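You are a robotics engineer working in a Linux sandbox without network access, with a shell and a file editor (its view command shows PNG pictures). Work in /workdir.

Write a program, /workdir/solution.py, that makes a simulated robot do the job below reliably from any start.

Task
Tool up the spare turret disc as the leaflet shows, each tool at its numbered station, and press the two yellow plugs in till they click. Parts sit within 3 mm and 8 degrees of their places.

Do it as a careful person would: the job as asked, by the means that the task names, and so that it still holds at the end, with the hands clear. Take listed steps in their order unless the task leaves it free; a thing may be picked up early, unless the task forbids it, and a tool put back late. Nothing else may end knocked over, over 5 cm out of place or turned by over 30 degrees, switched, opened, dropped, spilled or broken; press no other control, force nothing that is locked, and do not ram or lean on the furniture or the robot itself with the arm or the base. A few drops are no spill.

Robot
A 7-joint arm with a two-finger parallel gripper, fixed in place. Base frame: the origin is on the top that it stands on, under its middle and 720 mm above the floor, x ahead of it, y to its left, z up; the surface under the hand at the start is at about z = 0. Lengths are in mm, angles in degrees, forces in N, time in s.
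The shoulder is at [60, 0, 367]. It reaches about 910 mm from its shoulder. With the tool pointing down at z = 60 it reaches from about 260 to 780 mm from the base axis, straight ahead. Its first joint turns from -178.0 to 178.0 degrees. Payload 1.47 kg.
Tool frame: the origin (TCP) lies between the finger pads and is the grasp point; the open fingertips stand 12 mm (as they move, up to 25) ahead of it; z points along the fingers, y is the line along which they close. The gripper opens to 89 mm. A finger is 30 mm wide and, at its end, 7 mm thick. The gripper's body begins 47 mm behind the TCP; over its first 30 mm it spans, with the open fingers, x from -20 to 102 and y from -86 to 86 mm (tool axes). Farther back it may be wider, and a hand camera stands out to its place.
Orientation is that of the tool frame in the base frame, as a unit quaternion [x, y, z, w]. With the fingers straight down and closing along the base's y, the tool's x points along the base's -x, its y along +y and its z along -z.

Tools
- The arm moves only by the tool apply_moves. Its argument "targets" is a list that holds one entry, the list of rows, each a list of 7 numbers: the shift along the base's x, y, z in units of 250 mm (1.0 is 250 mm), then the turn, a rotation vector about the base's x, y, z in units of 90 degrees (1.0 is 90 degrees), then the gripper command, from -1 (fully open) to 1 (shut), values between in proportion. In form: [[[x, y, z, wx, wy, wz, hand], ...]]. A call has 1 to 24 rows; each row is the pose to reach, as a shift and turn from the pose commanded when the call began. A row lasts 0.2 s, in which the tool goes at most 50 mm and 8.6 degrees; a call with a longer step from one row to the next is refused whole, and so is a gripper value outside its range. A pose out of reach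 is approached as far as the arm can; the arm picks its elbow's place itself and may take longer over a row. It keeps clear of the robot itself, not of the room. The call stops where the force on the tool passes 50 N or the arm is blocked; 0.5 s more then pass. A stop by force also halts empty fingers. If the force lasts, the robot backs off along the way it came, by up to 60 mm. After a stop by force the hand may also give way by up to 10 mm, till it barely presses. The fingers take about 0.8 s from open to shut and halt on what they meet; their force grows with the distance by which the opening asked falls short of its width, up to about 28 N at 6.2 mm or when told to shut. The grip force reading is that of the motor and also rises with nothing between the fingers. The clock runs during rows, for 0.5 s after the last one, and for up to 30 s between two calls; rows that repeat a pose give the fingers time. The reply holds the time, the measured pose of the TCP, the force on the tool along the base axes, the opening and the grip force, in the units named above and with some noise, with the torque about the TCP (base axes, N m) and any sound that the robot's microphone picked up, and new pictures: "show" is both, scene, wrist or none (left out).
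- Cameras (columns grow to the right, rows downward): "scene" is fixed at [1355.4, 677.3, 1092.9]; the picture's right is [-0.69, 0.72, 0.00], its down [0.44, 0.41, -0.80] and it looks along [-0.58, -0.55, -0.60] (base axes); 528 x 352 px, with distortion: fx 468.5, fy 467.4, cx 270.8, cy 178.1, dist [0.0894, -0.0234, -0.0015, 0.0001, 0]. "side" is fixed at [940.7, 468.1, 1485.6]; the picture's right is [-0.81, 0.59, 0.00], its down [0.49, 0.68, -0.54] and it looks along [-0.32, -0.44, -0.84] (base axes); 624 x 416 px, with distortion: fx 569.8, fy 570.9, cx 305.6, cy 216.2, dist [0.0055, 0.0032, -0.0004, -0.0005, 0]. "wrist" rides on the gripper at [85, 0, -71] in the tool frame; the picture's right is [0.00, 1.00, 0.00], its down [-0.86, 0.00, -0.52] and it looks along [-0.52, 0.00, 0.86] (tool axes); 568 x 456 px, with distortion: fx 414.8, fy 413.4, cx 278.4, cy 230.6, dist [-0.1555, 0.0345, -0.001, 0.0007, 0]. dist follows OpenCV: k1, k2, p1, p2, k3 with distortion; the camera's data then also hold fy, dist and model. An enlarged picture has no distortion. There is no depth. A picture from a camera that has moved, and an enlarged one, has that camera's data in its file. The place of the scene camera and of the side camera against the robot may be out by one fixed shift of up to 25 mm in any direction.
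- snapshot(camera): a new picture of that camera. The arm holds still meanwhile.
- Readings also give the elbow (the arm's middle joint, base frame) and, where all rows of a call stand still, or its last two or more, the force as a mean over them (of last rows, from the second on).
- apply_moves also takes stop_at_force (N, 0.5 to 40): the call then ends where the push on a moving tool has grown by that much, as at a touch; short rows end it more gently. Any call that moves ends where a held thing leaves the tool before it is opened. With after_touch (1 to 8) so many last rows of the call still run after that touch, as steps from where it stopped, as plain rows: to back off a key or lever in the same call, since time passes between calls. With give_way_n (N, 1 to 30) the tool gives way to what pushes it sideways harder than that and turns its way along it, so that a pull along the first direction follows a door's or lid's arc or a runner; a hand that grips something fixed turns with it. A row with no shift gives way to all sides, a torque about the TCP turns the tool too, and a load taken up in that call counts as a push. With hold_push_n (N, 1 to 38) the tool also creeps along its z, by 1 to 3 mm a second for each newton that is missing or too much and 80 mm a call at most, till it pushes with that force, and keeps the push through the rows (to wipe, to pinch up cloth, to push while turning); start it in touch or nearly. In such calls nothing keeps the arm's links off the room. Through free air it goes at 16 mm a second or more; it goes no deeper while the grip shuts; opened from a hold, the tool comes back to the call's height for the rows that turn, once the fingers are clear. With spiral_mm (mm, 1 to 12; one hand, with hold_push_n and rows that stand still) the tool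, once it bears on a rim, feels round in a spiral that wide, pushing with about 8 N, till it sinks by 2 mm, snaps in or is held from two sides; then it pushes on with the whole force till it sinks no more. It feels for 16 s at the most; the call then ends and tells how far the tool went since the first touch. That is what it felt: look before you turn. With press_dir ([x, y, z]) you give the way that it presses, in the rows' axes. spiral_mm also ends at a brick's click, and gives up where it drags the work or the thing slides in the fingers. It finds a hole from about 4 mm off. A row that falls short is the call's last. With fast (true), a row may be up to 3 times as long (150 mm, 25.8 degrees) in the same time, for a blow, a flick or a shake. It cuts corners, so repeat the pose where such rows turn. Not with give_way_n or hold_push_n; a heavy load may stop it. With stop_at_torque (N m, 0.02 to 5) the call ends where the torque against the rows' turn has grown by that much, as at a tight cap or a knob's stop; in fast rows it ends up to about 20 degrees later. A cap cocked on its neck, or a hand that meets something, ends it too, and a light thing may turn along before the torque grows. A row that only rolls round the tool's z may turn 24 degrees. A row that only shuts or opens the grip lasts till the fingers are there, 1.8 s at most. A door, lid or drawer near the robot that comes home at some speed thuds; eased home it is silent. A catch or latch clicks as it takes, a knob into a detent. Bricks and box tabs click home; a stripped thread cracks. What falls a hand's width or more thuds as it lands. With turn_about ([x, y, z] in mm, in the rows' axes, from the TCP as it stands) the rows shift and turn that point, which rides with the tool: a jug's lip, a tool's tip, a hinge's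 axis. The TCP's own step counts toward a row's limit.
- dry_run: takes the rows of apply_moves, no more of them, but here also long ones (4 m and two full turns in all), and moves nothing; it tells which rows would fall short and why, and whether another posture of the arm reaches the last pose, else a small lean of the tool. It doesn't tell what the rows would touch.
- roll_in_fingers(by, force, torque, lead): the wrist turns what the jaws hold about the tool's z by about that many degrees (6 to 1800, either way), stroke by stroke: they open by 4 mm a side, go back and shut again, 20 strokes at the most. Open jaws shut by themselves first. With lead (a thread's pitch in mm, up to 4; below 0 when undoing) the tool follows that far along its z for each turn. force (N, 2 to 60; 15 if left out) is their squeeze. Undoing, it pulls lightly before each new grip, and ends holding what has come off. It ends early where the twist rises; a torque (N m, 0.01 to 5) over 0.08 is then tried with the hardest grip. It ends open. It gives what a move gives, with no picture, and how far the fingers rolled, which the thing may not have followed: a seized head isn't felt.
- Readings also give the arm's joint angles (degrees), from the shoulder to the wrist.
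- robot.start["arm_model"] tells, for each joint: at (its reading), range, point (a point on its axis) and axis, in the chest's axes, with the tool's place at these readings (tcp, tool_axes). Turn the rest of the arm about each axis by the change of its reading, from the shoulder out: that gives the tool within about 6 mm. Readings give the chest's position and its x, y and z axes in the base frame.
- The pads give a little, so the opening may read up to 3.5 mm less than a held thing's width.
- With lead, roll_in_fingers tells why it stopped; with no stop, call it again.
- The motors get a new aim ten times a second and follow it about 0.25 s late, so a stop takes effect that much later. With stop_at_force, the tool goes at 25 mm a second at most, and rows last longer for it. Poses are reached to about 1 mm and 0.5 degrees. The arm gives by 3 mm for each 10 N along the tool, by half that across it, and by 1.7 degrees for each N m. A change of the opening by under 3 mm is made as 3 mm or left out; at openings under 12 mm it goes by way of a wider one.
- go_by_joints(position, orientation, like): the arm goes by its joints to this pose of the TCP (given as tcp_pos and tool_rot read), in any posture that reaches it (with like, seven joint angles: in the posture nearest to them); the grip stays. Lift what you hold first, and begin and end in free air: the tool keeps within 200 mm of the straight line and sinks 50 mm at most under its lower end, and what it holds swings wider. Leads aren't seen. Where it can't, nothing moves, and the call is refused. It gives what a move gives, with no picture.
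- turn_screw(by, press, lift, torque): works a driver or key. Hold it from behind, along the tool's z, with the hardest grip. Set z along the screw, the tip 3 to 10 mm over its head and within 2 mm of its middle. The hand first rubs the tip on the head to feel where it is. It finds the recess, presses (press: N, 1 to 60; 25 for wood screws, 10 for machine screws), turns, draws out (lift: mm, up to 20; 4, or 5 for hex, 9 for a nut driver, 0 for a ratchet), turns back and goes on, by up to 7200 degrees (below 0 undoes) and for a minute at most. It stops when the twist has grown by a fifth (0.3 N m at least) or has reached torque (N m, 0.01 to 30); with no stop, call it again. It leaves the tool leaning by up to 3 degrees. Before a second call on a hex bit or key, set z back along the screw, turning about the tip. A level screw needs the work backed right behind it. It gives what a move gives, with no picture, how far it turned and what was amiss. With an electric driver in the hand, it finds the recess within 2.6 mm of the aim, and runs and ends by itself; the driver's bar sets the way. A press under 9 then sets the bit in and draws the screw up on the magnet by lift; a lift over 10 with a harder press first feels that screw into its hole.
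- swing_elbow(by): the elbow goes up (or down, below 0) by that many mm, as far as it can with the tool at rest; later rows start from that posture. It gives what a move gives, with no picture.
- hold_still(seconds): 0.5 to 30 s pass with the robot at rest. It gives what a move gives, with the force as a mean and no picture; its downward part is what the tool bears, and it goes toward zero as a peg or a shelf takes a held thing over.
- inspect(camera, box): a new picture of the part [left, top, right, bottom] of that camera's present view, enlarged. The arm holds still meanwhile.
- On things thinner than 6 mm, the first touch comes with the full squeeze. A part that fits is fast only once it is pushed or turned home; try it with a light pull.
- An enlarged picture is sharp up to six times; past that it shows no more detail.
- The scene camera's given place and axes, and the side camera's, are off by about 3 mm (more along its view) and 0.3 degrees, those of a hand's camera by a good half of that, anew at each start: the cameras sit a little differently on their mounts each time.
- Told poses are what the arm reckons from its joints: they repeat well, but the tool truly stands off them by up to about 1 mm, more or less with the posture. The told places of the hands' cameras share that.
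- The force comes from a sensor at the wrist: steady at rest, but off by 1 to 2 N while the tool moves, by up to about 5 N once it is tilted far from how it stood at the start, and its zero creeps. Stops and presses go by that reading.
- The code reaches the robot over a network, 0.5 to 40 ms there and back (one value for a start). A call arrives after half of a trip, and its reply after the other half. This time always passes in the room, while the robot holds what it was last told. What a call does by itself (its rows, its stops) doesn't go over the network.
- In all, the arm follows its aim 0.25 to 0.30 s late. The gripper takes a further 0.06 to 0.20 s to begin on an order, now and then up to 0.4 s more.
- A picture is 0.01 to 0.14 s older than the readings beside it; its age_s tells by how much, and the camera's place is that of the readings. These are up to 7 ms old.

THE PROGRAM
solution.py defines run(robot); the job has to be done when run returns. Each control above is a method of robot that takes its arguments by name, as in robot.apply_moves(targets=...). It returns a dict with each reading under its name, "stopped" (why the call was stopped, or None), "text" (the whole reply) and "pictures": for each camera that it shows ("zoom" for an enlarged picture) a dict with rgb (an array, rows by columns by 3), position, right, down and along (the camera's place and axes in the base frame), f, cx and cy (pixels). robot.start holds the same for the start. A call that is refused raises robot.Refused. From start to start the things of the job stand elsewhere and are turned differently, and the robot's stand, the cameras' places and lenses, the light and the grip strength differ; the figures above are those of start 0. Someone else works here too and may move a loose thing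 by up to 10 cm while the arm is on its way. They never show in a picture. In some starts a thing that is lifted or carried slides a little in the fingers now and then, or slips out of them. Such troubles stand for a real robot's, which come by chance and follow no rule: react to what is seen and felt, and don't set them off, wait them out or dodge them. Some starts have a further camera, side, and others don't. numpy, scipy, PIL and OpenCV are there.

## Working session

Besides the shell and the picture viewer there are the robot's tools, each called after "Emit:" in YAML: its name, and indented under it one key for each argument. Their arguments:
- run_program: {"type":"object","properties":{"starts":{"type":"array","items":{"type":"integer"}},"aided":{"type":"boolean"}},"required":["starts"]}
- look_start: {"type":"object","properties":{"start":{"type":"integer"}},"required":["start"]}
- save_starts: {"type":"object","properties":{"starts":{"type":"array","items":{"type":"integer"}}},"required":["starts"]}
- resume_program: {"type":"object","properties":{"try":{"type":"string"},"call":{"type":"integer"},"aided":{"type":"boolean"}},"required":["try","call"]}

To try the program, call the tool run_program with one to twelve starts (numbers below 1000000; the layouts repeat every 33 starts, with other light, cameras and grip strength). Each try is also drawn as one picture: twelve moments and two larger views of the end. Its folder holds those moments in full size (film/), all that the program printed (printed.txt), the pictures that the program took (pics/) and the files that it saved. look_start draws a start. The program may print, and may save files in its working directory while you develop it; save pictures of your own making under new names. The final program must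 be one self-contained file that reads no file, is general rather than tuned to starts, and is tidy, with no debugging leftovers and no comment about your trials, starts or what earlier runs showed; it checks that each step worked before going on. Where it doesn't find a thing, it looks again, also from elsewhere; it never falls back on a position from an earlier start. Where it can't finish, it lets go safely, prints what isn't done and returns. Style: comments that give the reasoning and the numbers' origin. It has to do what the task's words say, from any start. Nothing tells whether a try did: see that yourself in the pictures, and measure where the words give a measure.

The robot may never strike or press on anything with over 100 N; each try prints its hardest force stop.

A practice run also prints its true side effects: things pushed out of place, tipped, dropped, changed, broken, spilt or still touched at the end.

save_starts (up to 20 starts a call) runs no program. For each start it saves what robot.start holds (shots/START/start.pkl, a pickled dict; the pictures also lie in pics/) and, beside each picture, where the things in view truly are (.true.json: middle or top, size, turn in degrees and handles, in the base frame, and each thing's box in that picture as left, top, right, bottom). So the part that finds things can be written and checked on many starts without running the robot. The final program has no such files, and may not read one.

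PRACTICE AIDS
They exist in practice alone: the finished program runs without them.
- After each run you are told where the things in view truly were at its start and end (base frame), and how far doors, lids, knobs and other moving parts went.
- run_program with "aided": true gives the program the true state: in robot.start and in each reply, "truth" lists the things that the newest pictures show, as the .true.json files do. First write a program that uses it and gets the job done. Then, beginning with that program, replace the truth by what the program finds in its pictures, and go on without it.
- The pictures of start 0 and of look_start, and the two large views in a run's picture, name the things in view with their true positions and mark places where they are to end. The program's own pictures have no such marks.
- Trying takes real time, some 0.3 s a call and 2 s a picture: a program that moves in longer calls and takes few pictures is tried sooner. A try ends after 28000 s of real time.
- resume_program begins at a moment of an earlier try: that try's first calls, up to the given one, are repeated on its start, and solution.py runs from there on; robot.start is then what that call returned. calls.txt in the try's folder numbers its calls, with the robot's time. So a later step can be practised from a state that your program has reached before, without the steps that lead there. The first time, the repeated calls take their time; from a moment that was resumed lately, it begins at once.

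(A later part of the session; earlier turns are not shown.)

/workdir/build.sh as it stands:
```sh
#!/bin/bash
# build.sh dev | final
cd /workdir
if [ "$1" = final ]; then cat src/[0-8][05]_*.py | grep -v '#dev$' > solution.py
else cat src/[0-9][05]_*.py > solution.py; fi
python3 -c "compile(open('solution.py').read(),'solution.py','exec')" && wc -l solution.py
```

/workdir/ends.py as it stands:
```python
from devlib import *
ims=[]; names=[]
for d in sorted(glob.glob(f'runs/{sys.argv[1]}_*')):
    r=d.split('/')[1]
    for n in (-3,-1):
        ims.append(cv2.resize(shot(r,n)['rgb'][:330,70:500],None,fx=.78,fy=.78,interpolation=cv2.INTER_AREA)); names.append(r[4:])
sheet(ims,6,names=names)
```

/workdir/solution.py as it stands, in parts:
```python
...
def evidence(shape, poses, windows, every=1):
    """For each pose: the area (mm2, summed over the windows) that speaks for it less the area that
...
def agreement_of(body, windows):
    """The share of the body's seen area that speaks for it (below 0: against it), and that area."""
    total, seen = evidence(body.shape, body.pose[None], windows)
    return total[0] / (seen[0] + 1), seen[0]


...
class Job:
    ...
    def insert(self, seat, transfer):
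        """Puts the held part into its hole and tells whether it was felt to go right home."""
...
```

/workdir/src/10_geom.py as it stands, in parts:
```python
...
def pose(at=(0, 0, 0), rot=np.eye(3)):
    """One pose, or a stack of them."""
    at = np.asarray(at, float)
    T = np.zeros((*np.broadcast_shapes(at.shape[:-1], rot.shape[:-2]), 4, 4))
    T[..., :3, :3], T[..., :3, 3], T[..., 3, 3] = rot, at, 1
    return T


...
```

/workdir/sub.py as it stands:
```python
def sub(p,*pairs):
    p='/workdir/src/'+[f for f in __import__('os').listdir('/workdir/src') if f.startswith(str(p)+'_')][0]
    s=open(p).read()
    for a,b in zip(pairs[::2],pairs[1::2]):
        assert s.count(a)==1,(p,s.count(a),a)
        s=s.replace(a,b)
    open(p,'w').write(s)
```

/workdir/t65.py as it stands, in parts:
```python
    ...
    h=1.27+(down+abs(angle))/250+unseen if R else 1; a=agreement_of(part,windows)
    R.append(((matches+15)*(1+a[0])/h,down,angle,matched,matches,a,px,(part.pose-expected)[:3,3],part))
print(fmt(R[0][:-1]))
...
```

```bash
cd /workdir && cat > /tmp/e.py <<'E'
import sys; sys.path.insert(0,'/workdir')
from sub import sub
sub(60,'''            fits.append(((matches + 15) * (1 + agreement_of(part, windows)[0]) / handicap, part))
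''','''            # Edges and colours both count; a few points or square millimetres tell little.
            (total,), (area,) = evidence(kind, part.pose[None], windows)
            fits.append(((matches + 15) * (1 + total / (area + 100)) / handicap, part))
''')
E
python3 /tmp/e.py && sed -i 's/(1+a\[0\])/(1+a[0]*(a[1]+1)\/(a[1]+100))/' t65.py && python3 t65.py | head -5; ./build.sh final && python3 unused.py; awk 'length>120' solution.py; sed -n '/def see_held/,/return part/p' solution.py; grep -v '#dev$' src/10_geom.py | sed -n 60,135p
```

```text
expected [ 159.90715141 -230.46023328  205.61958209] 0.19069710776322868 hand [ 160.18667722 -230.96997274  221.35126451]
(57.35 0.00 0.00 0.65 42.35 (0.00 0.00) 1.06 [0.4 -0.2 -0.1])
(57.35 0.00 0.00 0.65 42.35 (0.00 0.00) 1.06 [0.4 -0.2 -0.1])
(46.72 20.00 -6.00 0.53 45.59 (0.64 9.14) 6.89 [-5.8 9.6 -18.7])
(44.85 28.00 -13.00 0.49 44.74 (0.89 8.31) 6.18 [-9.8 15.7 -27.4])
2231 solution.py
unused def __str__
attrs set()
[]
    def see_held(self, picture, may_have_slid=True):
        """Finds how the part really sits in the fingers.

        One picture hardly shows a shift along its line of sight.  So the fit is free only in what the
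        part's weight can do to it: a slide downward, and a swing between the pads.
        """
        arm, tool = self.arm, picture.hand.pose
        kind, expected = arm.held.shape, tool @ arm.held.pose
        middle, axis = place(expected, kind.middle), tool[:3, 1]
        windows = windows_on([picture], self.scene.bodies(), middle - 15 * Z, kind.radius + 35)
        pinch = place(tool, (finger_tip(arm.gap) - 12) * Z)
        slide = np.concatenate([unit(axis * axis[2] - Z), np.zeros(3)])
        swung = np.concatenate([np.radians(np.cross(axis, middle - pinch)), axis])
        play = np.kron(np.eye(2), tool[:3, :3])[:, :4] * (0.8, 0.4, 0.8, 0.3)  # along the tool's axes, and about its x
        slack = np.column_stack([play, 1.5 * slide, 2 * swung])
        fits = []
        downs = np.arange(0, arm.grip_left(), 4) if may_have_slid else [0]
        small, large = (0, -6, 6, -13, 13, -22, 22, -33, 33), (-45, 45, -60, 60, -75, 75)
        for down, angle in [*grid(downs, small), *grid([0], large)]:
            guess = Body(kind, nudged(pose(down * slide[:3]) @ expected, pinch, np.append(np.zeros(3), angle * axis)))
            part, matched, matches = fit_edges(guess, windows, slack, (7, 5, 3, 2))
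            # Among so many guesses one will match a little better by chance, so it takes a clear lead.
            # A slide and a swing that together leave the foot where it was in the picture prove nothing.
            unseen = down > 4 and norm(picture.pixels(part.pose[:3, 3]) - picture.pixels(expected[:3, 3])) < 5
            handicap = 1.27 + (down + abs(angle)) / 250 + unseen if fits else 1
            # Edges and colours both count; a few points or square millimetres tell little.
            (total,), (area,) = evidence(kind, part.pose[None], windows)
            fits.append(((matches + 15) * (1 + total / (area + 100)) / handicap, part))
            if len(fits) == 1 and matched > 0.8:
                break
        _, part = max(fits, key=lambda fit: fit[0])
        arm.held = Body(kind, inverse(tool) @ part.pose)
        return part

def place(T, points):
    """Points as the pose, or each pose of a stack, puts them."""
    points = np.asarray(points, float)
    if points.ndim == 1:
        return T[..., :3, :3] @ points + T[..., :3, 3]
    return points @ np.swapaxes(T[..., :3, :3], -1, -2) + T[..., None, :3, 3]


def nudged(T, about, twist):
    """The pose turned round the point `about` by the rotation vector twist[3:] and shifted by twist[:3]."""
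    R = turn(twist[..., 3:])
    return pose(about + twist[..., :3] - (R @ about[..., None])[..., 0], R) @ T


def raised(T, by):
    return pose(np.multiply.outer(by, Z)) @ T


def norm(v):
    return np.sqrt(np.einsum("...k,...k", v, v))


def unit(v):
    return v / np.maximum(norm(v), 1e-9)[..., None]


def angle_between(a, b):
    return np.degrees(np.arccos(np.clip((a * b).sum(-1), -1, 1)))


def heading(v):
    return np.degrees(np.arctan2(v[..., 1], v[..., 0]))


def wrap(angle):
    return (angle + 180) % 360 - 180


def grid(*axes):
    return np.array(list(itertools.product(*axes)), float)


def in_lots(items, size):
    """Splits an array evenly, so that what is worked out for each lot stays small."""
    return np.array_split(items, -(-len(items) // size)) if len(items) else []


def thinned(points, cell):
    """The first of the points in each cell of a grid."""
    return points[np.unique(points // cell, axis=0, return_index=True)[1]]


def ring(radius, z, at=(0, 0), n=24):
    a = (np.arange(n) + 0.5) * 2 * np.pi / n
    return np.column_stack([at[0] + radius * np.cos(a), at[1] + radius * np.sin(a), np.full(n, z)])


def spread_directions(n):
    """Unit vectors spread evenly over the sphere, on a golden-angle spiral."""
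    z, a = 1 - (2 * np.arange(n) + 1) / n, np.arange(n) * np.pi * (3 - 5 ** 0.5)
    return np.column_stack([np.sqrt(1 - z * z) * np.cos(a), np.sqrt(1 - z * z) * np.sin(a), z])


DIRECTIONS = spread_directions(160)


class Piece:
    """A convex solid: a skin over a stack of rings, each counter-clockwise from above.

    `paints` names the finish of the bottom, of each band between two rings, and of the top.
    """
    bulge = 1.0

    def __init__(self, rings, paints):
        self.rings = rings = np.asarray(rings, float)
```

```bash
cd /workdir && cp -r src src_bak_049 && cp solution.py solution_final_049.py && wc -l solution.py && python3 -c "import ast;ast.parse(open('solution.py').read())" && ls
```

```text
2231 solution.py
both.sh
build.sh
dev_measure.py
devlib.py
e1.py
e2.py
e3.py
ends.py
exp_lay.py
exp_off.py
exp_rim.py
lg.py
lg.sh
lying.pkl
montage.py
pics
runs
shots
show.py
solution.py
solution_final_037.py
solution_final_046.py
solution_final_049.py
src
src_bak_037
src_bak_042
src_bak_0420
src_bak_046
src_bak_049
start0
sub.py
summ.sh
t1.py
t10.py
t11.py
t12.py
t13.py
t14.py
t15.py
t16.py
t17.py
t18.py
t19.py
t2.py
t20.py
t21.py
t22.py
t23.py
t24.py
t25.py
t26.py
t27.py
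t28.py
t29.py
t3.py
t30.py
t31.py
t32.py
t33.py
t34.py
t35.py
t36.py
t37.py
t38.py
t39.py
t4.py
t40.py
t41.py
t42.py
t43.py
t44.py
t45.py
t46.py
t5.py
t50.py
t51.py
t52.py
t53.py
t54.py
t55.py
t56.py
t57.py
t58.py
t59.py
t6.py
t60.py
t61.py
t62.py
t63.py
t64.py
t65.py
t66.py
t67.py
t68.py
t7.py
t8.py
t9.py
unused.py
v
```

```bash
cd /workdir && ./build.sh final && cmp solution.py solution_final_049.py && echo same
```

```text
2231 solution.py
same
```

Emit:
run_program:
  starts: [147,148,149,150,151,152,153,154,155,156,157]

```text
start 147: the program ran to its end; ended at 913 s after 567 calls; force stops 0; side effects: none; picture: runs/049_start147/film.png
truly, at the start (base frame, mm): round tool holder middle [486.0, 373.0, 32.0], turned -36.0 degrees; brass reducing sleeve middle [164.0, 22.0, 19.0], turned -116.0 degrees; spot drill middle [172.0, -233.0, 45.0], turned -135.0 degrees; round tool holder middle [775.0, 285.0, 32.0], turned 60.0 degrees; brass reducing sleeve middle [333.0, -258.0, 19.0], turned 92.0 degrees; twist drill middle [251.0, -153.0, 66.0], turned -135.0 degrees; round tool holder middle [287.0, 196.0, 32.0], turned -115.0 degrees; brass reducing sleeve middle [176.0, -293.0, 19.0], turned -80.0 degrees; countersink middle [298.0, -310.0, 44.0], turned -134.0 degrees; round tool holder middle [779.0, 150.0, 32.0], turned -63.0 degrees; brass reducing sleeve middle [-3.0, -262.0, 19.0], turned -101.0 degrees; thread tap middle [211.0, -193.0, 56.0], turned -135.0 degrees; square turning holder middle [666.0, 97.0, 18.0], turned -129.0 degrees; square turning holder middle [415.0, 264.0, 35.0], turned -90.0 degrees; yellow blanking plug middle [607.0, 197.0, 39.0], turned -135.0 degrees; yellow blanking plug middle [653.0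, 243.0, 39.0], turned -135.0 degrees
truly, at the end (base frame, mm): round tool holder middle [439.0, -85.0, 52.0], turned -60.0 degrees; brass reducing sleeve middle [439.0, -84.0, 77.0], turned -175.0 degrees; spot drill middle [311.0, 43.0, 96.0], turned -31.0 degrees; round tool holder middle [311.0, 43.0, 52.0], turned -3.0 degrees; brass reducing sleeve middle [439.0, 43.0, 77.0], turned 162.0 degrees; twist drill middle [311.0, -85.0, 117.0], turned -111.0 degrees; round tool holder middle [311.0, -85.0, 52.0], turned 87.0 degrees; brass reducing sleeve middle [311.0, -85.0, 77.0], turned 147.0 degrees; countersink middle [439.0, -84.0, 100.0], turned -90.0 degrees; round tool holder middle [439.0, 42.0, 52.0], turned -108.0 degrees; brass reducing sleeve middle [311.0, 43.0, 77.0], turned 19.0 degrees; thread tap middle [439.0, 43.0, 107.0], turned -48.0 degrees; square turning holder middle [480.0, -21.0, 53.0], turned 0.0 degrees; square turning holder middle [269.0, -21.0, 53.0], turned -180.0 degrees; yellow blanking plug middle [375.0, 69.0, 53.0], turned -134.0 degrees; yellow blanking plug middle [375.0, -111.0, 53.0], turned -167.0 degrees
square holder at station 6: the fingers did not get hold of the square holder
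round holder at station 5: the round holder slipped out of the fingers
sleeve at station 7: the sleeve slipped out of the fingers
The disc is tooled up.

start 148: the program ran to its end; ended at 731 s after 451 calls; force stops 0; side effects: none; picture: runs/049_start148/film.png
truly, at the start (base frame, mm): round tool holder middle [380.0, -455.0, 32.0], turned -171.0 degrees; brass reducing sleeve middle [209.0, -141.0, 19.0], turned -117.0 degrees; spot drill middle [-93.0, -286.0, 45.0], turned 180.0 degrees; round tool holder middle [396.0, -88.0, 32.0], turned -139.0 degrees; brass reducing sleeve middle [-98.0, -482.0, 19.0], turned -19.0 degrees; twist drill middle [19.0, -286.0, 66.0], turned 180.0 degrees; round tool holder middle [549.0, -104.0, 32.0], turned -157.0 degrees; brass reducing sleeve middle [-33.0, -353.0, 19.0], turned -168.0 degrees; countersink middle [13.0, -465.0, 44.0], turned -111.0 degrees; round tool holder middle [714.0, -268.0, 32.0], turned 159.0 degrees; brass reducing sleeve middle [-185.0, -374.0, 19.0], turned -52.0 degrees; thread tap middle [-37.0, -286.0, 56.0], turned 180.0 degrees; square turning holder middle [463.0, -464.0, 33.0], turned 156.0 degrees; square turning holder middle [364.0, -6.0, 33.0], turned 84.0 degrees; yellow blanking plug middle [518.0, -290.0, 39.0], turned 180.0 degrees; yellow blanking plug middle [584.0, -290.0, 39.0], turned 180.0 degrees
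truly, at the end (base frame, mm): round tool holder middle [290.0, -280.0, 52.0], turned -167.0 degrees; brass reducing sleeve middle [200.0, -370.0, 77.0], turned -100.0 degrees; spot drill middle [200.0, -190.0, 96.0], turned -115.0 degrees; round tool holder middle [110.0, -280.0, 52.0], turned 34.0 degrees; brass reducing sleeve middle [200.0, -189.0, 77.0], turned 28.0 degrees; twist drill middle [110.0, -279.0, 117.0], turned -157.0 degrees; round tool holder middle [200.0, -370.0, 52.0], turned 117.0 degrees; brass reducing sleeve middle [110.0, -279.0, 77.0], turned -143.0 degrees; countersink middle [200.0, -370.0, 100.0], turned -98.0 degrees; round tool holder middle [200.0, -190.0, 52.0], turned 51.0 degrees; brass reducing sleeve middle [290.0, -280.0, 77.0], turned 30.0 degrees; thread tap middle [290.0, -280.0, 107.0], turned -94.0 degrees; square turning holder middle [274.0, -355.0, 53.0], turned -45.0 degrees; square turning holder middle [126.0, -206.0, 53.0], turned 134.0 degrees; yellow blanking plug middle [136.0, -344.0, 53.0], turned 139.0 degrees; yellow blanking plug middle [264.0, -216.0, 53.0], turned 166.0 degrees
The disc is tooled up.

start 149: the program ran to its end; ended at 707 s after 444 calls; force stops 0; side effects: none; picture: runs/049_start149/film.png
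truly, at the start (base frame, mm): round tool holder middle [645.0, -140.0, 32.0], turned 48.0 degrees; brass reducing sleeve middle [-107.0, -147.0, 19.0], turned -104.0 degrees; spot drill middle [-43.0, -286.0, 45.0], turned 180.0 degrees; round tool holder middle [729.0, -251.0, 32.0], turned -23.0 degrees; brass reducing sleeve middle [61.0, -445.0, 19.0], turned -150.0 degrees; twist drill middle [69.0, -286.0, 66.0], turned 180.0 degrees; round tool holder middle [544.0, -385.0, 32.0], turned -55.0 degrees; brass reducing sleeve middle [-52.0, -392.0, 19.0], turned 166.0 degrees; countersink middle [194.0, -433.0, 44.0], turned 162.0 degrees; round tool holder middle [669.0, -465.0, 32.0], turned -75.0 degrees; brass reducing sleeve middle [-99.0, -214.0, 25.0], turned 180.0 degrees; thread tap middle [13.0, -286.0, 56.0], turned 180.0 degrees; square turning holder middle [488.0, -59.0, 33.0], turned -114.0 degrees; square turning holder middle [302.0, -109.0, 33.0], turned 157.0 degrees; yellow blanking plug middle [568.0, -290.0, 39.0], turned 180.0 degrees; yellow blanking plug middle [634.0, -290.0, 39.0], turned 180.0 degrees
truly, at the end (base frame, mm): round tool holder middle [250.0, -190.0, 52.0], turned 97.0 degrees; brass reducing sleeve middle [340.0, -280.0, 77.0], turned -23.0 degrees; spot drill middle [250.0, -189.0, 96.0], turned -101.0 degrees; round tool holder middle [250.0, -370.0, 52.0], turned -97.0 degrees; brass reducing sleeve middle [250.0, -189.0, 77.0], turned -102.0 degrees; twist drill middle [160.0, -279.0, 117.0], turned -166.0 degrees; round tool holder middle [160.0, -280.0, 52.0], turned -90.0 degrees; brass reducing sleeve middle [250.0, -369.0, 77.0], turned -152.0 degrees; countersink middle [250.0, -369.0, 100.0],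 turned 175.0 degrees; round tool holder middle [340.0, -280.0, 52.0], turned -116.0 degrees; brass reducing sleeve middle [160.0, -279.0, 77.0], turned -126.0 degrees; thread tap middle [340.0, -280.0, 107.0], turned -95.0 degrees; square turning holder middle [176.0, -206.0, 53.0], turned 135.0 degrees; square turning holder middle [324.0, -355.0, 53.0], turned -45.0 degrees; yellow blanking plug middle [186.0, -344.0, 53.0], turned 142.0 degrees; yellow blanking plug middle [314.0, -216.0, 53.0], turned 164.0 degrees
The disc is tooled up.

start 150: the program ran to its end; ended at 852 s after 525 calls; force stops 0; side effects: none; picture: runs/049_start150/film.png
truly, at the start (base frame, mm): round tool holder middle [431.0, -101.0, 20.0], turned -147.0 degrees; brass reducing sleeve middle [377.0, -52.0, 12.0], turned 21.0 degrees; spot drill middle [7.0, -236.0, 45.0], turned 180.0 degrees; round tool holder middle [560.0, -7.0, 32.0], turned 41.0 degrees; brass reducing sleeve middle [7.0, -284.0, 19.0], turned 31.0 degrees; twist drill middle [119.0, -236.0, 66.0], turned 180.0 degrees; round tool holder middle [699.0, -101.0, 32.0], turned -64.0 degrees; brass reducing sleeve middle [96.0, -275.0, 20.0], turned 167.0 degrees; countersink middle [105.0, -337.0, 44.0], turned -144.0 degrees; round tool holder middle [684.0, -160.0, 38.0], turned 180.0 degrees; brass reducing sleeve middle [166.0, -325.0, 12.0], turned 88.0 degrees; thread tap middle [63.0, -236.0, 56.0], turned 180.0 degrees; square turning holder middle [490.0, -359.0, 18.0], turned -34.0 degrees; square turning holder middle [759.0, -250.0, 33.0], turned 139.0 degrees; yellow blanking plug middle [618.0, -240.0, 39.0], turned 180.0 degrees; yellow blanking plug middle [684.0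, -240.0, 39.0], turned 180.0 degrees
truly, at the end (base frame, mm): round tool holder middle [390.0, -230.0, 52.0], turned 64.0 degrees; brass reducing sleeve middle [300.0, -140.0, 77.0], turned 60.0 degrees; spot drill middle [300.0, -140.0, 96.0], turned -92.0 degrees; round tool holder middle [210.0, -230.0, 52.0], turned 14.0 degrees; brass reducing sleeve middle [300.0, -321.0, 77.0], turned 65.0 degrees; twist drill middle [211.0, -230.0, 117.0], turned -167.0 degrees; round tool holder middle [300.0, -140.0, 52.0], turned -4.0 degrees; brass reducing sleeve middle [211.0, -230.0, 77.0], turned -166.0 degrees; countersink middle [300.0, -321.0, 100.0], turned -118.0 degrees; round tool holder middle [300.0, -320.0, 52.0], turned 124.0 degrees; brass reducing sleeve middle [390.0, -230.0, 77.0], turned 105.0 degrees; thread tap middle [390.0, -230.0, 107.0], turned -82.0 degrees; square turning holder middle [374.0, -305.0, 53.0], turned -46.0 degrees; square turning holder middle [226.0, -156.0, 53.0], turned 135.0 degrees; yellow blanking plug middle [236.0, -294.0, 53.0], turned 137.0 degrees; yellow blanking plug middle [364.0, -167.0, 53.0], turned 170.0 degrees
The disc is tooled up.

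start 151: the program ran to its end; ended at 663 s after 431 calls; force stops 0; side effects: none; picture: runs/049_start151/film.png
truly, at the start (base frame, mm): round tool holder middle [496.0, -81.0, 32.0], turned 87.0 degrees; brass reducing sleeve middle [-143.0, -274.0, 19.0], turned 177.0 degrees; spot drill middle [7.0, -286.0, 45.0], turned 180.0 degrees; round tool holder middle [528.0, -445.0, 32.0], turned -139.0 degrees; brass reducing sleeve middle [63.0, -214.0, 25.0], turned 180.0 degrees; twist drill middle [119.0, -286.0, 66.0], turned 180.0 degrees; round tool holder middle [680.0, -351.0, 32.0], turned 111.0 degrees; brass reducing sleeve middle [45.0, -384.0, 19.0], turned -8.0 degrees; countersink middle [128.0, -361.0, 44.0], turned 114.0 degrees; round tool holder middle [383.0, -105.0, 32.0], turned 78.0 degrees; brass reducing sleeve middle [24.0, -334.0, 19.0], turned -77.0 degrees; thread tap middle [63.0, -286.0, 56.0], turned 180.0 degrees; square turning holder middle [287.0, -86.0, 33.0], turned 80.0 degrees; square turning holder middle [346.0, -451.0, 33.0], turned 14.0 degrees; yellow blanking plug middle [618.0, -290.0, 39.0], turned 180.0 degrees; yellow blanking plug middle [684.0, -290.0, 39.0], turned 180.0 degrees
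truly, at the end (base frame, mm): round tool holder middle [300.0, -370.0, 52.0], turned 72.0 degrees; brass reducing sleeve middle [300.0, -371.0, 77.0], turned -122.0 degrees; spot drill middle [300.0, -191.0, 96.0], turned -108.0 degrees; round tool holder middle [300.0, -190.0, 52.0], turned -132.0 degrees; brass reducing sleeve middle [300.0, -191.0, 77.0], turned -136.0 degrees; twist drill middle [210.0, -280.0, 117.0], turned -161.0 degrees; round tool holder middle [390.0, -280.0, 52.0], turned 143.0 degrees; brass reducing sleeve middle [390.0, -281.0, 77.0], turned 43.0 degrees; countersink middle [299.0, -370.0, 100.0], turned 133.0 degrees; round tool holder middle [210.0, -280.0, 52.0], turned 29.0 degrees; brass reducing sleeve middle [210.0, -280.0, 77.0], turned -46.0 degrees; thread tap middle [390.0, -280.0, 107.0], turned -95.0 degrees; square turning holder middle [374.0, -354.0, 53.0], turned -45.0 degrees; square turning holder middle [226.0, -206.0, 53.0], turned 135.0 degrees; yellow blanking plug middle [236.0, -344.0, 53.0], turned 150.0 degrees; yellow blanking plug middle [364.0, -217.0, 53.0], turned 175.0 degrees
The disc is tooled up.

start 152: the program ran to its end; ended at 936 s after 588 calls; force stops 0; side effects: none; picture: runs/049_start152/film.png
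truly, at the start (base frame, mm): round tool holder middle [812.0, 294.0, 32.0], turned -135.0 degrees; brass reducing sleeve middle [344.0, -109.0, 19.0], turned 26.0 degrees; spot drill middle [207.0, -127.0, 45.0], turned -135.0 degrees; round tool holder middle [604.0, 31.0, 32.0], turned 112.0 degrees; brass reducing sleeve middle [222.0, 75.0, 19.0], turned -63.0 degrees; twist drill middle [286.0, -47.0, 66.0], turned -135.0 degrees; round tool holder middle [290.0, 257.0, 32.0], turned -108.0 degrees; brass reducing sleeve middle [133.0, -192.0, 19.0], turned 2.0 degrees; countersink middle [297.0, -307.0, 44.0], turned -165.0 degrees; round tool holder middle [408.0, 390.0, 32.0], turned 141.0 degrees; brass reducing sleeve middle [313.0, -243.0, 19.0], turned -47.0 degrees; thread tap middle [247.0, -87.0, 56.0], turned -135.0 degrees; square turning holder middle [762.0, 119.0, 33.0], turned 117.0 degrees; square turning holder middle [672.0, 522.0, 33.0], turned 10.0 degrees; yellow blanking plug middle [642.0, 303.0, 39.0], turned -135.0 degrees; yellow blanking plug middle [689.0, 349.0, 39.0], turned -135.0 degrees
truly, at the end (base frame, mm): round tool holder middle [474.0, 21.0, 52.0], turned 47.0 degrees; brass reducing sleeve middle [474.0, 21.0, 77.0], turned 46.0 degrees; spot drill middle [347.0, 148.0, 96.0], turned -42.0 degrees; round tool holder middle [347.0, 148.0, 52.0], turned 135.0 degrees; brass reducing sleeve middle [125.0, 72.0, 19.0], turned -61.0 degrees; twist drill middle [286.0, -47.0, 66.0], turned -135.0 degrees; round tool holder middle [347.0, 21.0, 52.0], turned -177.0 degrees; brass reducing sleeve middle [347.0, 148.0, 77.0], turned 134.0 degrees; countersink middle [474.0, 21.0, 100.0], turned -120.0 degrees; round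 tool holder middle [474.0, 148.0, 52.0], turned 72.0 degrees; brass reducing sleeve middle [474.0, 148.0, 77.0], turned 29.0 degrees; thread tap middle [473.0, 148.0, 107.0], turned -38.0 degrees; square turning holder middle [515.0, 85.0, 53.0], turned 0.0 degrees; square turning holder middle [305.0, 85.0, 53.0], turned -180.0 degrees; yellow blanking plug middle [410.0, 175.0, 53.0], turned -131.0 degrees; yellow blanking plug middle [410.0, -5.0, 53.0], turned -158.0 degrees
sleeve at station 7: the fingers did not get hold of the sleeve
Not done: sleeve at station 3, twist drill at station 3

start 153: the program ran to its end; ended at 782 s after 495 calls; force stops 0; side effects: none; picture: runs/049_start153/film.png
truly, at the start (base frame, mm): round tool holder middle [386.0, -392.0, 32.0], turned 48.0 degrees; brass reducing sleeve middle [254.0, -50.0, 19.0], turned -139.0 degrees; spot drill middle [-43.0, -236.0, 45.0], turned 180.0 degrees; round tool holder middle [436.0, -160.0, 38.0], turned 80.0 degrees; brass reducing sleeve middle [17.0, -278.0, 19.0], turned 30.0 degrees; twist drill middle [69.0, -236.0, 66.0], turned 180.0 degrees; round tool holder middle [423.0, -16.0, 32.0], turned -76.0 degrees; brass reducing sleeve middle [-189.0, -187.0, 19.0], turned -135.0 degrees; countersink middle [92.0, -322.0, 44.0], turned 1.0 degrees; round tool holder middle [458.0, -342.0, 32.0], turned 29.0 degrees; brass reducing sleeve middle [161.0, -54.0, 19.0], turned 116.0 degrees; thread tap middle [13.0, -236.0, 56.0], turned 180.0 degrees; square turning holder middle [616.0, -38.0, 33.0], turned 142.0 degrees; square turning holder middle [474.0, -26.0, 33.0], turned 85.0 degrees; yellow blanking plug middle [568.0, -240.0, 39.0],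 turned 180.0 degrees; yellow blanking plug middle [634.0, -240.0, 39.0], turned 180.0 degrees
truly, at the end (base frame, mm): round tool holder middle [250.0, -320.0, 52.0], turned 64.0 degrees; brass reducing sleeve middle [340.0, -230.0, 77.0], turned -178.0 degrees; spot drill middle [249.0, -140.0, 96.0], turned -99.0 degrees; round tool holder middle [340.0, -230.0, 52.0], turned 46.0 degrees; brass reducing sleeve middle [160.0, -230.0, 77.0], turned 44.0 degrees; twist drill middle [160.0, -230.0, 117.0], turned -149.0 degrees; round tool holder middle [160.0, -230.0, 52.0], turned -30.0 degrees; brass reducing sleeve middle [249.0, -140.0, 77.0], turned -62.0 degrees; countersink middle [250.0, -320.0, 100.0], turned 30.0 degrees; round tool holder middle [250.0, -140.0, 52.0], turned 51.0 degrees; brass reducing sleeve middle [250.0, -320.0, 77.0], turned 64.0 degrees; thread tap middle [340.0, -230.0, 107.0], turned -99.0 degrees; square turning holder middle [176.0, -156.0, 53.0], turned 135.0 degrees; square turning holder middle [324.0, -305.0, 53.0], turned -46.0 degrees; yellow blanking plug middle [186.0, -294.0, 53.0], turned 140.0 degrees; yellow blanking plug middle [314.0, -166.0, 53.0], turned 179.0 degrees
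square holder at station 6: the fingers did not get hold of the square holder
countersink at station 5: the countersink slipped out of the fingers
The disc is tooled up.

start 154: the program ran to its end; ended at 774 s after 500 calls; force stops 0; side effects: none; picture: runs/049_start154/film.png
truly, at the start (base frame, mm): round tool holder middle [555.0, -330.0, 32.0], turned 118.0 degrees; brass reducing sleeve middle [154.0, -87.0, 19.0], turned -67.0 degrees; spot drill middle [7.0, -236.0, 45.0], turned 180.0 degrees; round tool holder middle [592.0, -95.0, 32.0], turned 172.0 degrees; brass reducing sleeve middle [63.0, -164.0, 25.0], turned 180.0 degrees; twist drill middle [119.0, -236.0, 66.0], turned 180.0 degrees; round tool holder middle [321.0, 12.0, 32.0], turned 146.0 degrees; brass reducing sleeve middle [107.0, -323.0, 19.0], turned -151.0 degrees; countersink middle [-90.0, -336.0, 44.0], turned -134.0 degrees; round tool holder middle [666.0, -299.0, 32.0], turned -45.0 degrees; brass reducing sleeve middle [49.0, -344.0, 19.0], turned 80.0 degrees; thread tap middle [63.0, -236.0, 56.0], turned 180.0 degrees; square turning holder middle [564.0, -415.0, 33.0], turned 9.0 degrees; square turning holder middle [530.0, -10.0, 33.0], turned -76.0 degrees; yellow blanking plug middle [618.0, -240.0, 39.0], turned 180.0 degrees; yellow blanking plug middle [684.0, -240.0, 39.0], turned 180.0 degrees
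truly, at the end (base frame, mm): round tool holder middle [210.0, -230.0, 52.0], turned 87.0 degrees; brass reducing sleeve middle [210.0, -230.0, 77.0], turned -75.0 degrees; spot drill middle [299.0, -140.0, 96.0], turned -97.0 degrees; round tool holder middle [390.0, -230.0, 52.0], turned -174.0 degrees; brass reducing sleeve middle [390.0, -231.0, 77.0], turned -123.0 degrees; twist drill middle [210.0, -230.0, 117.0], turned -167.0 degrees; round tool holder middle [300.0, -140.0, 52.0], turned 134.0 degrees; brass reducing sleeve middle [300.0, -319.0, 77.0], turned -134.0 degrees; countersink middle [300.0, -319.0, 100.0], turned -78.0 degrees; round tool holder middle [300.0, -320.0, 52.0], turned -44.0 degrees; brass reducing sleeve middle [300.0, -140.0, 77.0], turned 139.0 degrees; thread tap middle [390.0, -231.0, 107.0], turned -83.0 degrees; square turning holder middle [226.0, -156.0, 53.0], turned 135.0 degrees; square turning holder middle [374.0, -304.0, 53.0], turned -45.0 degrees; yellow blanking plug middle [364.0, -167.0, 53.0], turned 180.0 degrees; yellow blanking plug middle [236.0, -294.0, 53.0], turned 128.0 degrees
plug at station 4: the fingers did not get hold of the sleeve
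sleeve at station 7: the sleeve slipped out of the fingers
The disc is tooled up.

start 155: the program ran to its end; ended at 762 s after 480 calls; force stops 0; side effects: none; picture: runs/049_start155/film.png
truly, at the start (base frame, mm): round tool holder middle [284.0, 193.0, 32.0], turned 22.0 degrees; brass reducing sleeve middle [386.0, 258.0, 19.0], turned -123.0 degrees; spot drill middle [207.0, -127.0, 45.0], turned -135.0 degrees; round tool holder middle [664.0, 102.0, 32.0], turned 77.0 degrees; brass reducing sleeve middle [269.0, -125.0, 19.0], turned 90.0 degrees; twist drill middle [286.0, -47.0, 66.0], turned -135.0 degrees; round tool holder middle [582.0, 492.0, 32.0], turned -46.0 degrees; brass reducing sleeve middle [182.0, -256.0, 19.0], turned 4.0 degrees; countersink middle [352.0, -135.0, 44.0], turned 23.0 degrees; round tool holder middle [756.0, 409.0, 32.0], turned -125.0 degrees; thread tap middle [247.0, -87.0, 56.0], turned -135.0 degrees; square turning holder middle [468.0, 421.0, 33.0], turned 144.0 degrees; square turning holder middle [782.0, 186.0, 33.0], turned 20.0 degrees; yellow blanking plug middle [642.0, 303.0, 39.0], turned -135.0 degrees; yellow blanking plug middle [689.0, 349.0, 39.0], turned -135.0 degrees
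truly, at the end (base frame, mm): round tool holder middle [473.0, 21.0, 52.0], turned 46.0 degrees; brass reducing sleeve middle [473.0, 21.0, 77.0], turned -164.0 degrees; spot drill middle [346.0, 148.0, 96.0], turned -43.0 degrees; round tool holder middle [474.0, 148.0, 52.0], turned 113.0 degrees; brass reducing sleeve middle [347.0, 22.0, 77.0], turned 134.0 degrees; twist drill middle [347.0, 22.0, 117.0], turned -118.0 degrees; round tool holder middle [347.0, 21.0, 52.0], turned -104.0 degrees; brass reducing sleeve middle [346.0, 148.0, 77.0], turned 96.0 degrees; countersink middle [473.0, 21.0, 100.0], turned 53.0 degrees; round tool holder middle [346.0, 148.0, 52.0], turned 33.0 degrees; brass reducing sleeve middle [474.0, 149.0, 77.0], turned 23.0 degrees; thread tap middle [474.0, 149.0, 107.0], turned -41.0 degrees; square turning holder middle [515.0, 85.0, 53.0], turned 0.0 degrees; square turning holder middle [305.0, 85.0, 53.0], turned 180.0 degrees; yellow blanking plug middle [410.0, 175.0, 53.0], turned -139.0 degrees; yellow blanking plug middle [410.0, -5.0, 53.0], turned -162.0 degrees
square holder at station 2: the fingers did not get hold of the square holder
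The disc is tooled up.

start 156: the program ran to its end; ended at 669 s after 436 calls; force stops 0; side effects: none; picture: runs/049_start156/film.png
truly, at the start (base frame, mm): round tool holder middle [475.0, -112.0, 32.0], turned -123.0 degrees; brass reducing sleeve middle [90.0, -476.0, 19.0], turned 120.0 degrees; spot drill middle [7.0, -286.0, 45.0], turned 180.0 degrees; round tool holder middle [621.0, -155.0, 32.0], turned -88.0 degrees; brass reducing sleeve middle [-49.0, -354.0, 19.0], turned -180.0 degrees; twist drill middle [119.0, -286.0, 66.0], turned 180.0 degrees; round tool holder middle [791.0, -215.0, 32.0], turned -86.0 degrees; brass reducing sleeve middle [7.0, -214.0, 25.0], turned 180.0 degrees; countersink middle [-12.0, -479.0, 44.0], turned 170.0 degrees; round tool holder middle [369.0, -68.0, 32.0], turned -67.0 degrees; brass reducing sleeve middle [107.0, -415.0, 19.0], turned -169.0 degrees; thread tap middle [63.0, -286.0, 56.0], turned 180.0 degrees; square turning holder middle [632.0, -453.0, 33.0], turned 28.0 degrees; square turning holder middle [619.0, -29.0, 33.0], turned 140.0 degrees; yellow blanking plug middle [618.0, -290.0, 39.0], turned 180.0 degrees; yellow blanking plug middle [684.0, -290.0, 39.0], turned 180.0 degrees
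truly, at the end (base frame, mm): round tool holder middle [210.0, -280.0, 52.0], turned -165.0 degrees; brass reducing sleeve middle [300.0, -190.0, 77.0], turned 151.0 degrees; spot drill middle [300.0, -190.0, 96.0], turned -108.0 degrees; round tool holder middle [390.0, -280.0, 52.0], turned -60.0 degrees; brass reducing sleeve middle [300.0, -370.0, 77.0], turned -133.0 degrees; twist drill middle [211.0, -280.0, 117.0], turned -169.0 degrees; round tool holder middle [300.0, -190.0, 52.0], turned 124.0 degrees; brass reducing sleeve middle [211.0, -280.0, 77.0], turned -133.0 degrees; countersink middle [300.0, -370.0, 100.0], turned -146.0 degrees; round tool holder middle [300.0, -370.0, 52.0], turned -84.0 degrees; brass reducing sleeve middle [390.0, -281.0, 77.0], turned -121.0 degrees; thread tap middle [390.0, -280.0, 107.0], turned -96.0 degrees; square turning holder middle [375.0, -354.0, 53.0], turned -45.0 degrees; square turning holder middle [226.0, -206.0, 53.0], turned 135.0 degrees; yellow blanking plug middle [364.0, -217.0, 53.0], turned -176.0 degrees; yellow blanking plug middle [236.0, -344.0, 53.0], turned 145.0 degrees
The disc is tooled up.

start 157: the program ran to its end; ended at 756 s after 470 calls; force stops 0; side effects: none; picture: runs/049_start157/film.png
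truly, at the start (base frame, mm): round tool holder middle [561.0, 414.0, 32.0], turned 91.0 degrees; brass reducing sleeve middle [438.0, -67.0, 19.0], turned -148.0 degrees; spot drill middle [207.0, -127.0, 45.0], turned -135.0 degrees; round tool holder middle [740.0, 311.0, 32.0], turned 171.0 degrees; brass reducing sleeve middle [79.0, -161.0, 19.0], turned 116.0 degrees; twist drill middle [286.0, -47.0, 66.0], turned -135.0 degrees; round tool holder middle [384.0, 331.0, 32.0], turned -20.0 degrees; brass reducing sleeve middle [301.0, -187.0, 19.0], turned 39.0 degrees; countersink middle [481.0, -133.0, 44.0], turned -1.0 degrees; round tool holder middle [596.0, 564.0, 32.0], turned 158.0 degrees; brass reducing sleeve middle [212.0, -211.0, 12.0], turned -141.0 degrees; thread tap middle [247.0, -87.0, 56.0], turned -135.0 degrees; square turning holder middle [291.0, 168.0, 33.0], turned -83.0 degrees; square turning holder middle [643.0, 185.0, 14.0], turned -30.0 degrees; yellow blanking plug middle [642.0, 303.0, 39.0], turned -135.0 degrees; yellow blanking plug middle [689.0, 349.0, 39.0], turned -135.0 degrees
truly, at the end (base frame, mm): round tool holder middle [474.0, 22.0, 52.0], turned 154.0 degrees; brass reducing sleeve middle [474.0, 149.0, 77.0], turned -57.0 degrees; spot drill middle [346.0, 148.0, 96.0], turned -42.0 degrees; round tool holder middle [347.0, 21.0, 52.0], turned -126.0 degrees; brass reducing sleeve middle [346.0, 148.0, 77.0], turned -121.0 degrees; twist drill middle [347.0, 21.0, 117.0], turned -119.0 degrees; round tool holder middle [474.0, 149.0, 52.0], turned -19.0 degrees; brass reducing sleeve middle [474.0, 22.0, 77.0], turned 76.0 degrees; countersink middle [473.0, 22.0, 100.0], turned 24.0 degrees;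 round tool holder middle [346.0, 148.0, 52.0], turned 163.0 degrees; brass reducing sleeve middle [347.0, 21.0, 77.0], turned 149.0 degrees; thread tap middle [474.0, 149.0, 107.0], turned -46.0 degrees; square turning holder middle [305.0, 85.0, 53.0], turned -180.0 degrees; square turning holder middle [515.0, 85.0, 53.0], turned 0.0 degrees; yellow blanking plug middle [410.0, -5.0, 53.0], turned -163.0 degrees; yellow blanking plug middle [410.0, 175.0, 53.0], turned -139.0 degrees
The disc is tooled up.
```

```bash
cd /workdir && python3 ends.py 049 && ls runs/049_start152 && cat runs/049_start152/printed.txt && ls runs/049_start152/film runs/049_start152/pics | head -40
```

```text
calls.txt
film
film.png
pics
printed.txt
solution.py
sleeve at station 7: the fingers did not get hold of the sleeve
Not done: sleeve at station 3, twist drill at station 3
runs/049_start152/film:
00_0s.png
01_22s.png
02_94s.png
03_125s.png
04_164s.png
05_207s.png
06_305s.png
07_377s.png
08_470s.png
09_585s.png
10_813s.png
11_936s.png

runs/049_start152/pics:
000_scene.json
000_scene.png
000_side.json
000_side.png
000_wrist.json
000_wrist.png
004_wrist.json
004_wrist.png
006_wrist.json
006_wrist.png
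008_wrist.json
008_wrist.png
011_wrist.json
011_wrist.png
013_wrist.json
013_wrist.png
015_wrist.json
015_wrist.png
018_wrist.json
018_wrist.png
020_wrist.json
020_wrist.png
022_wrist.json
022_wrist.png
025_wrist.json
```

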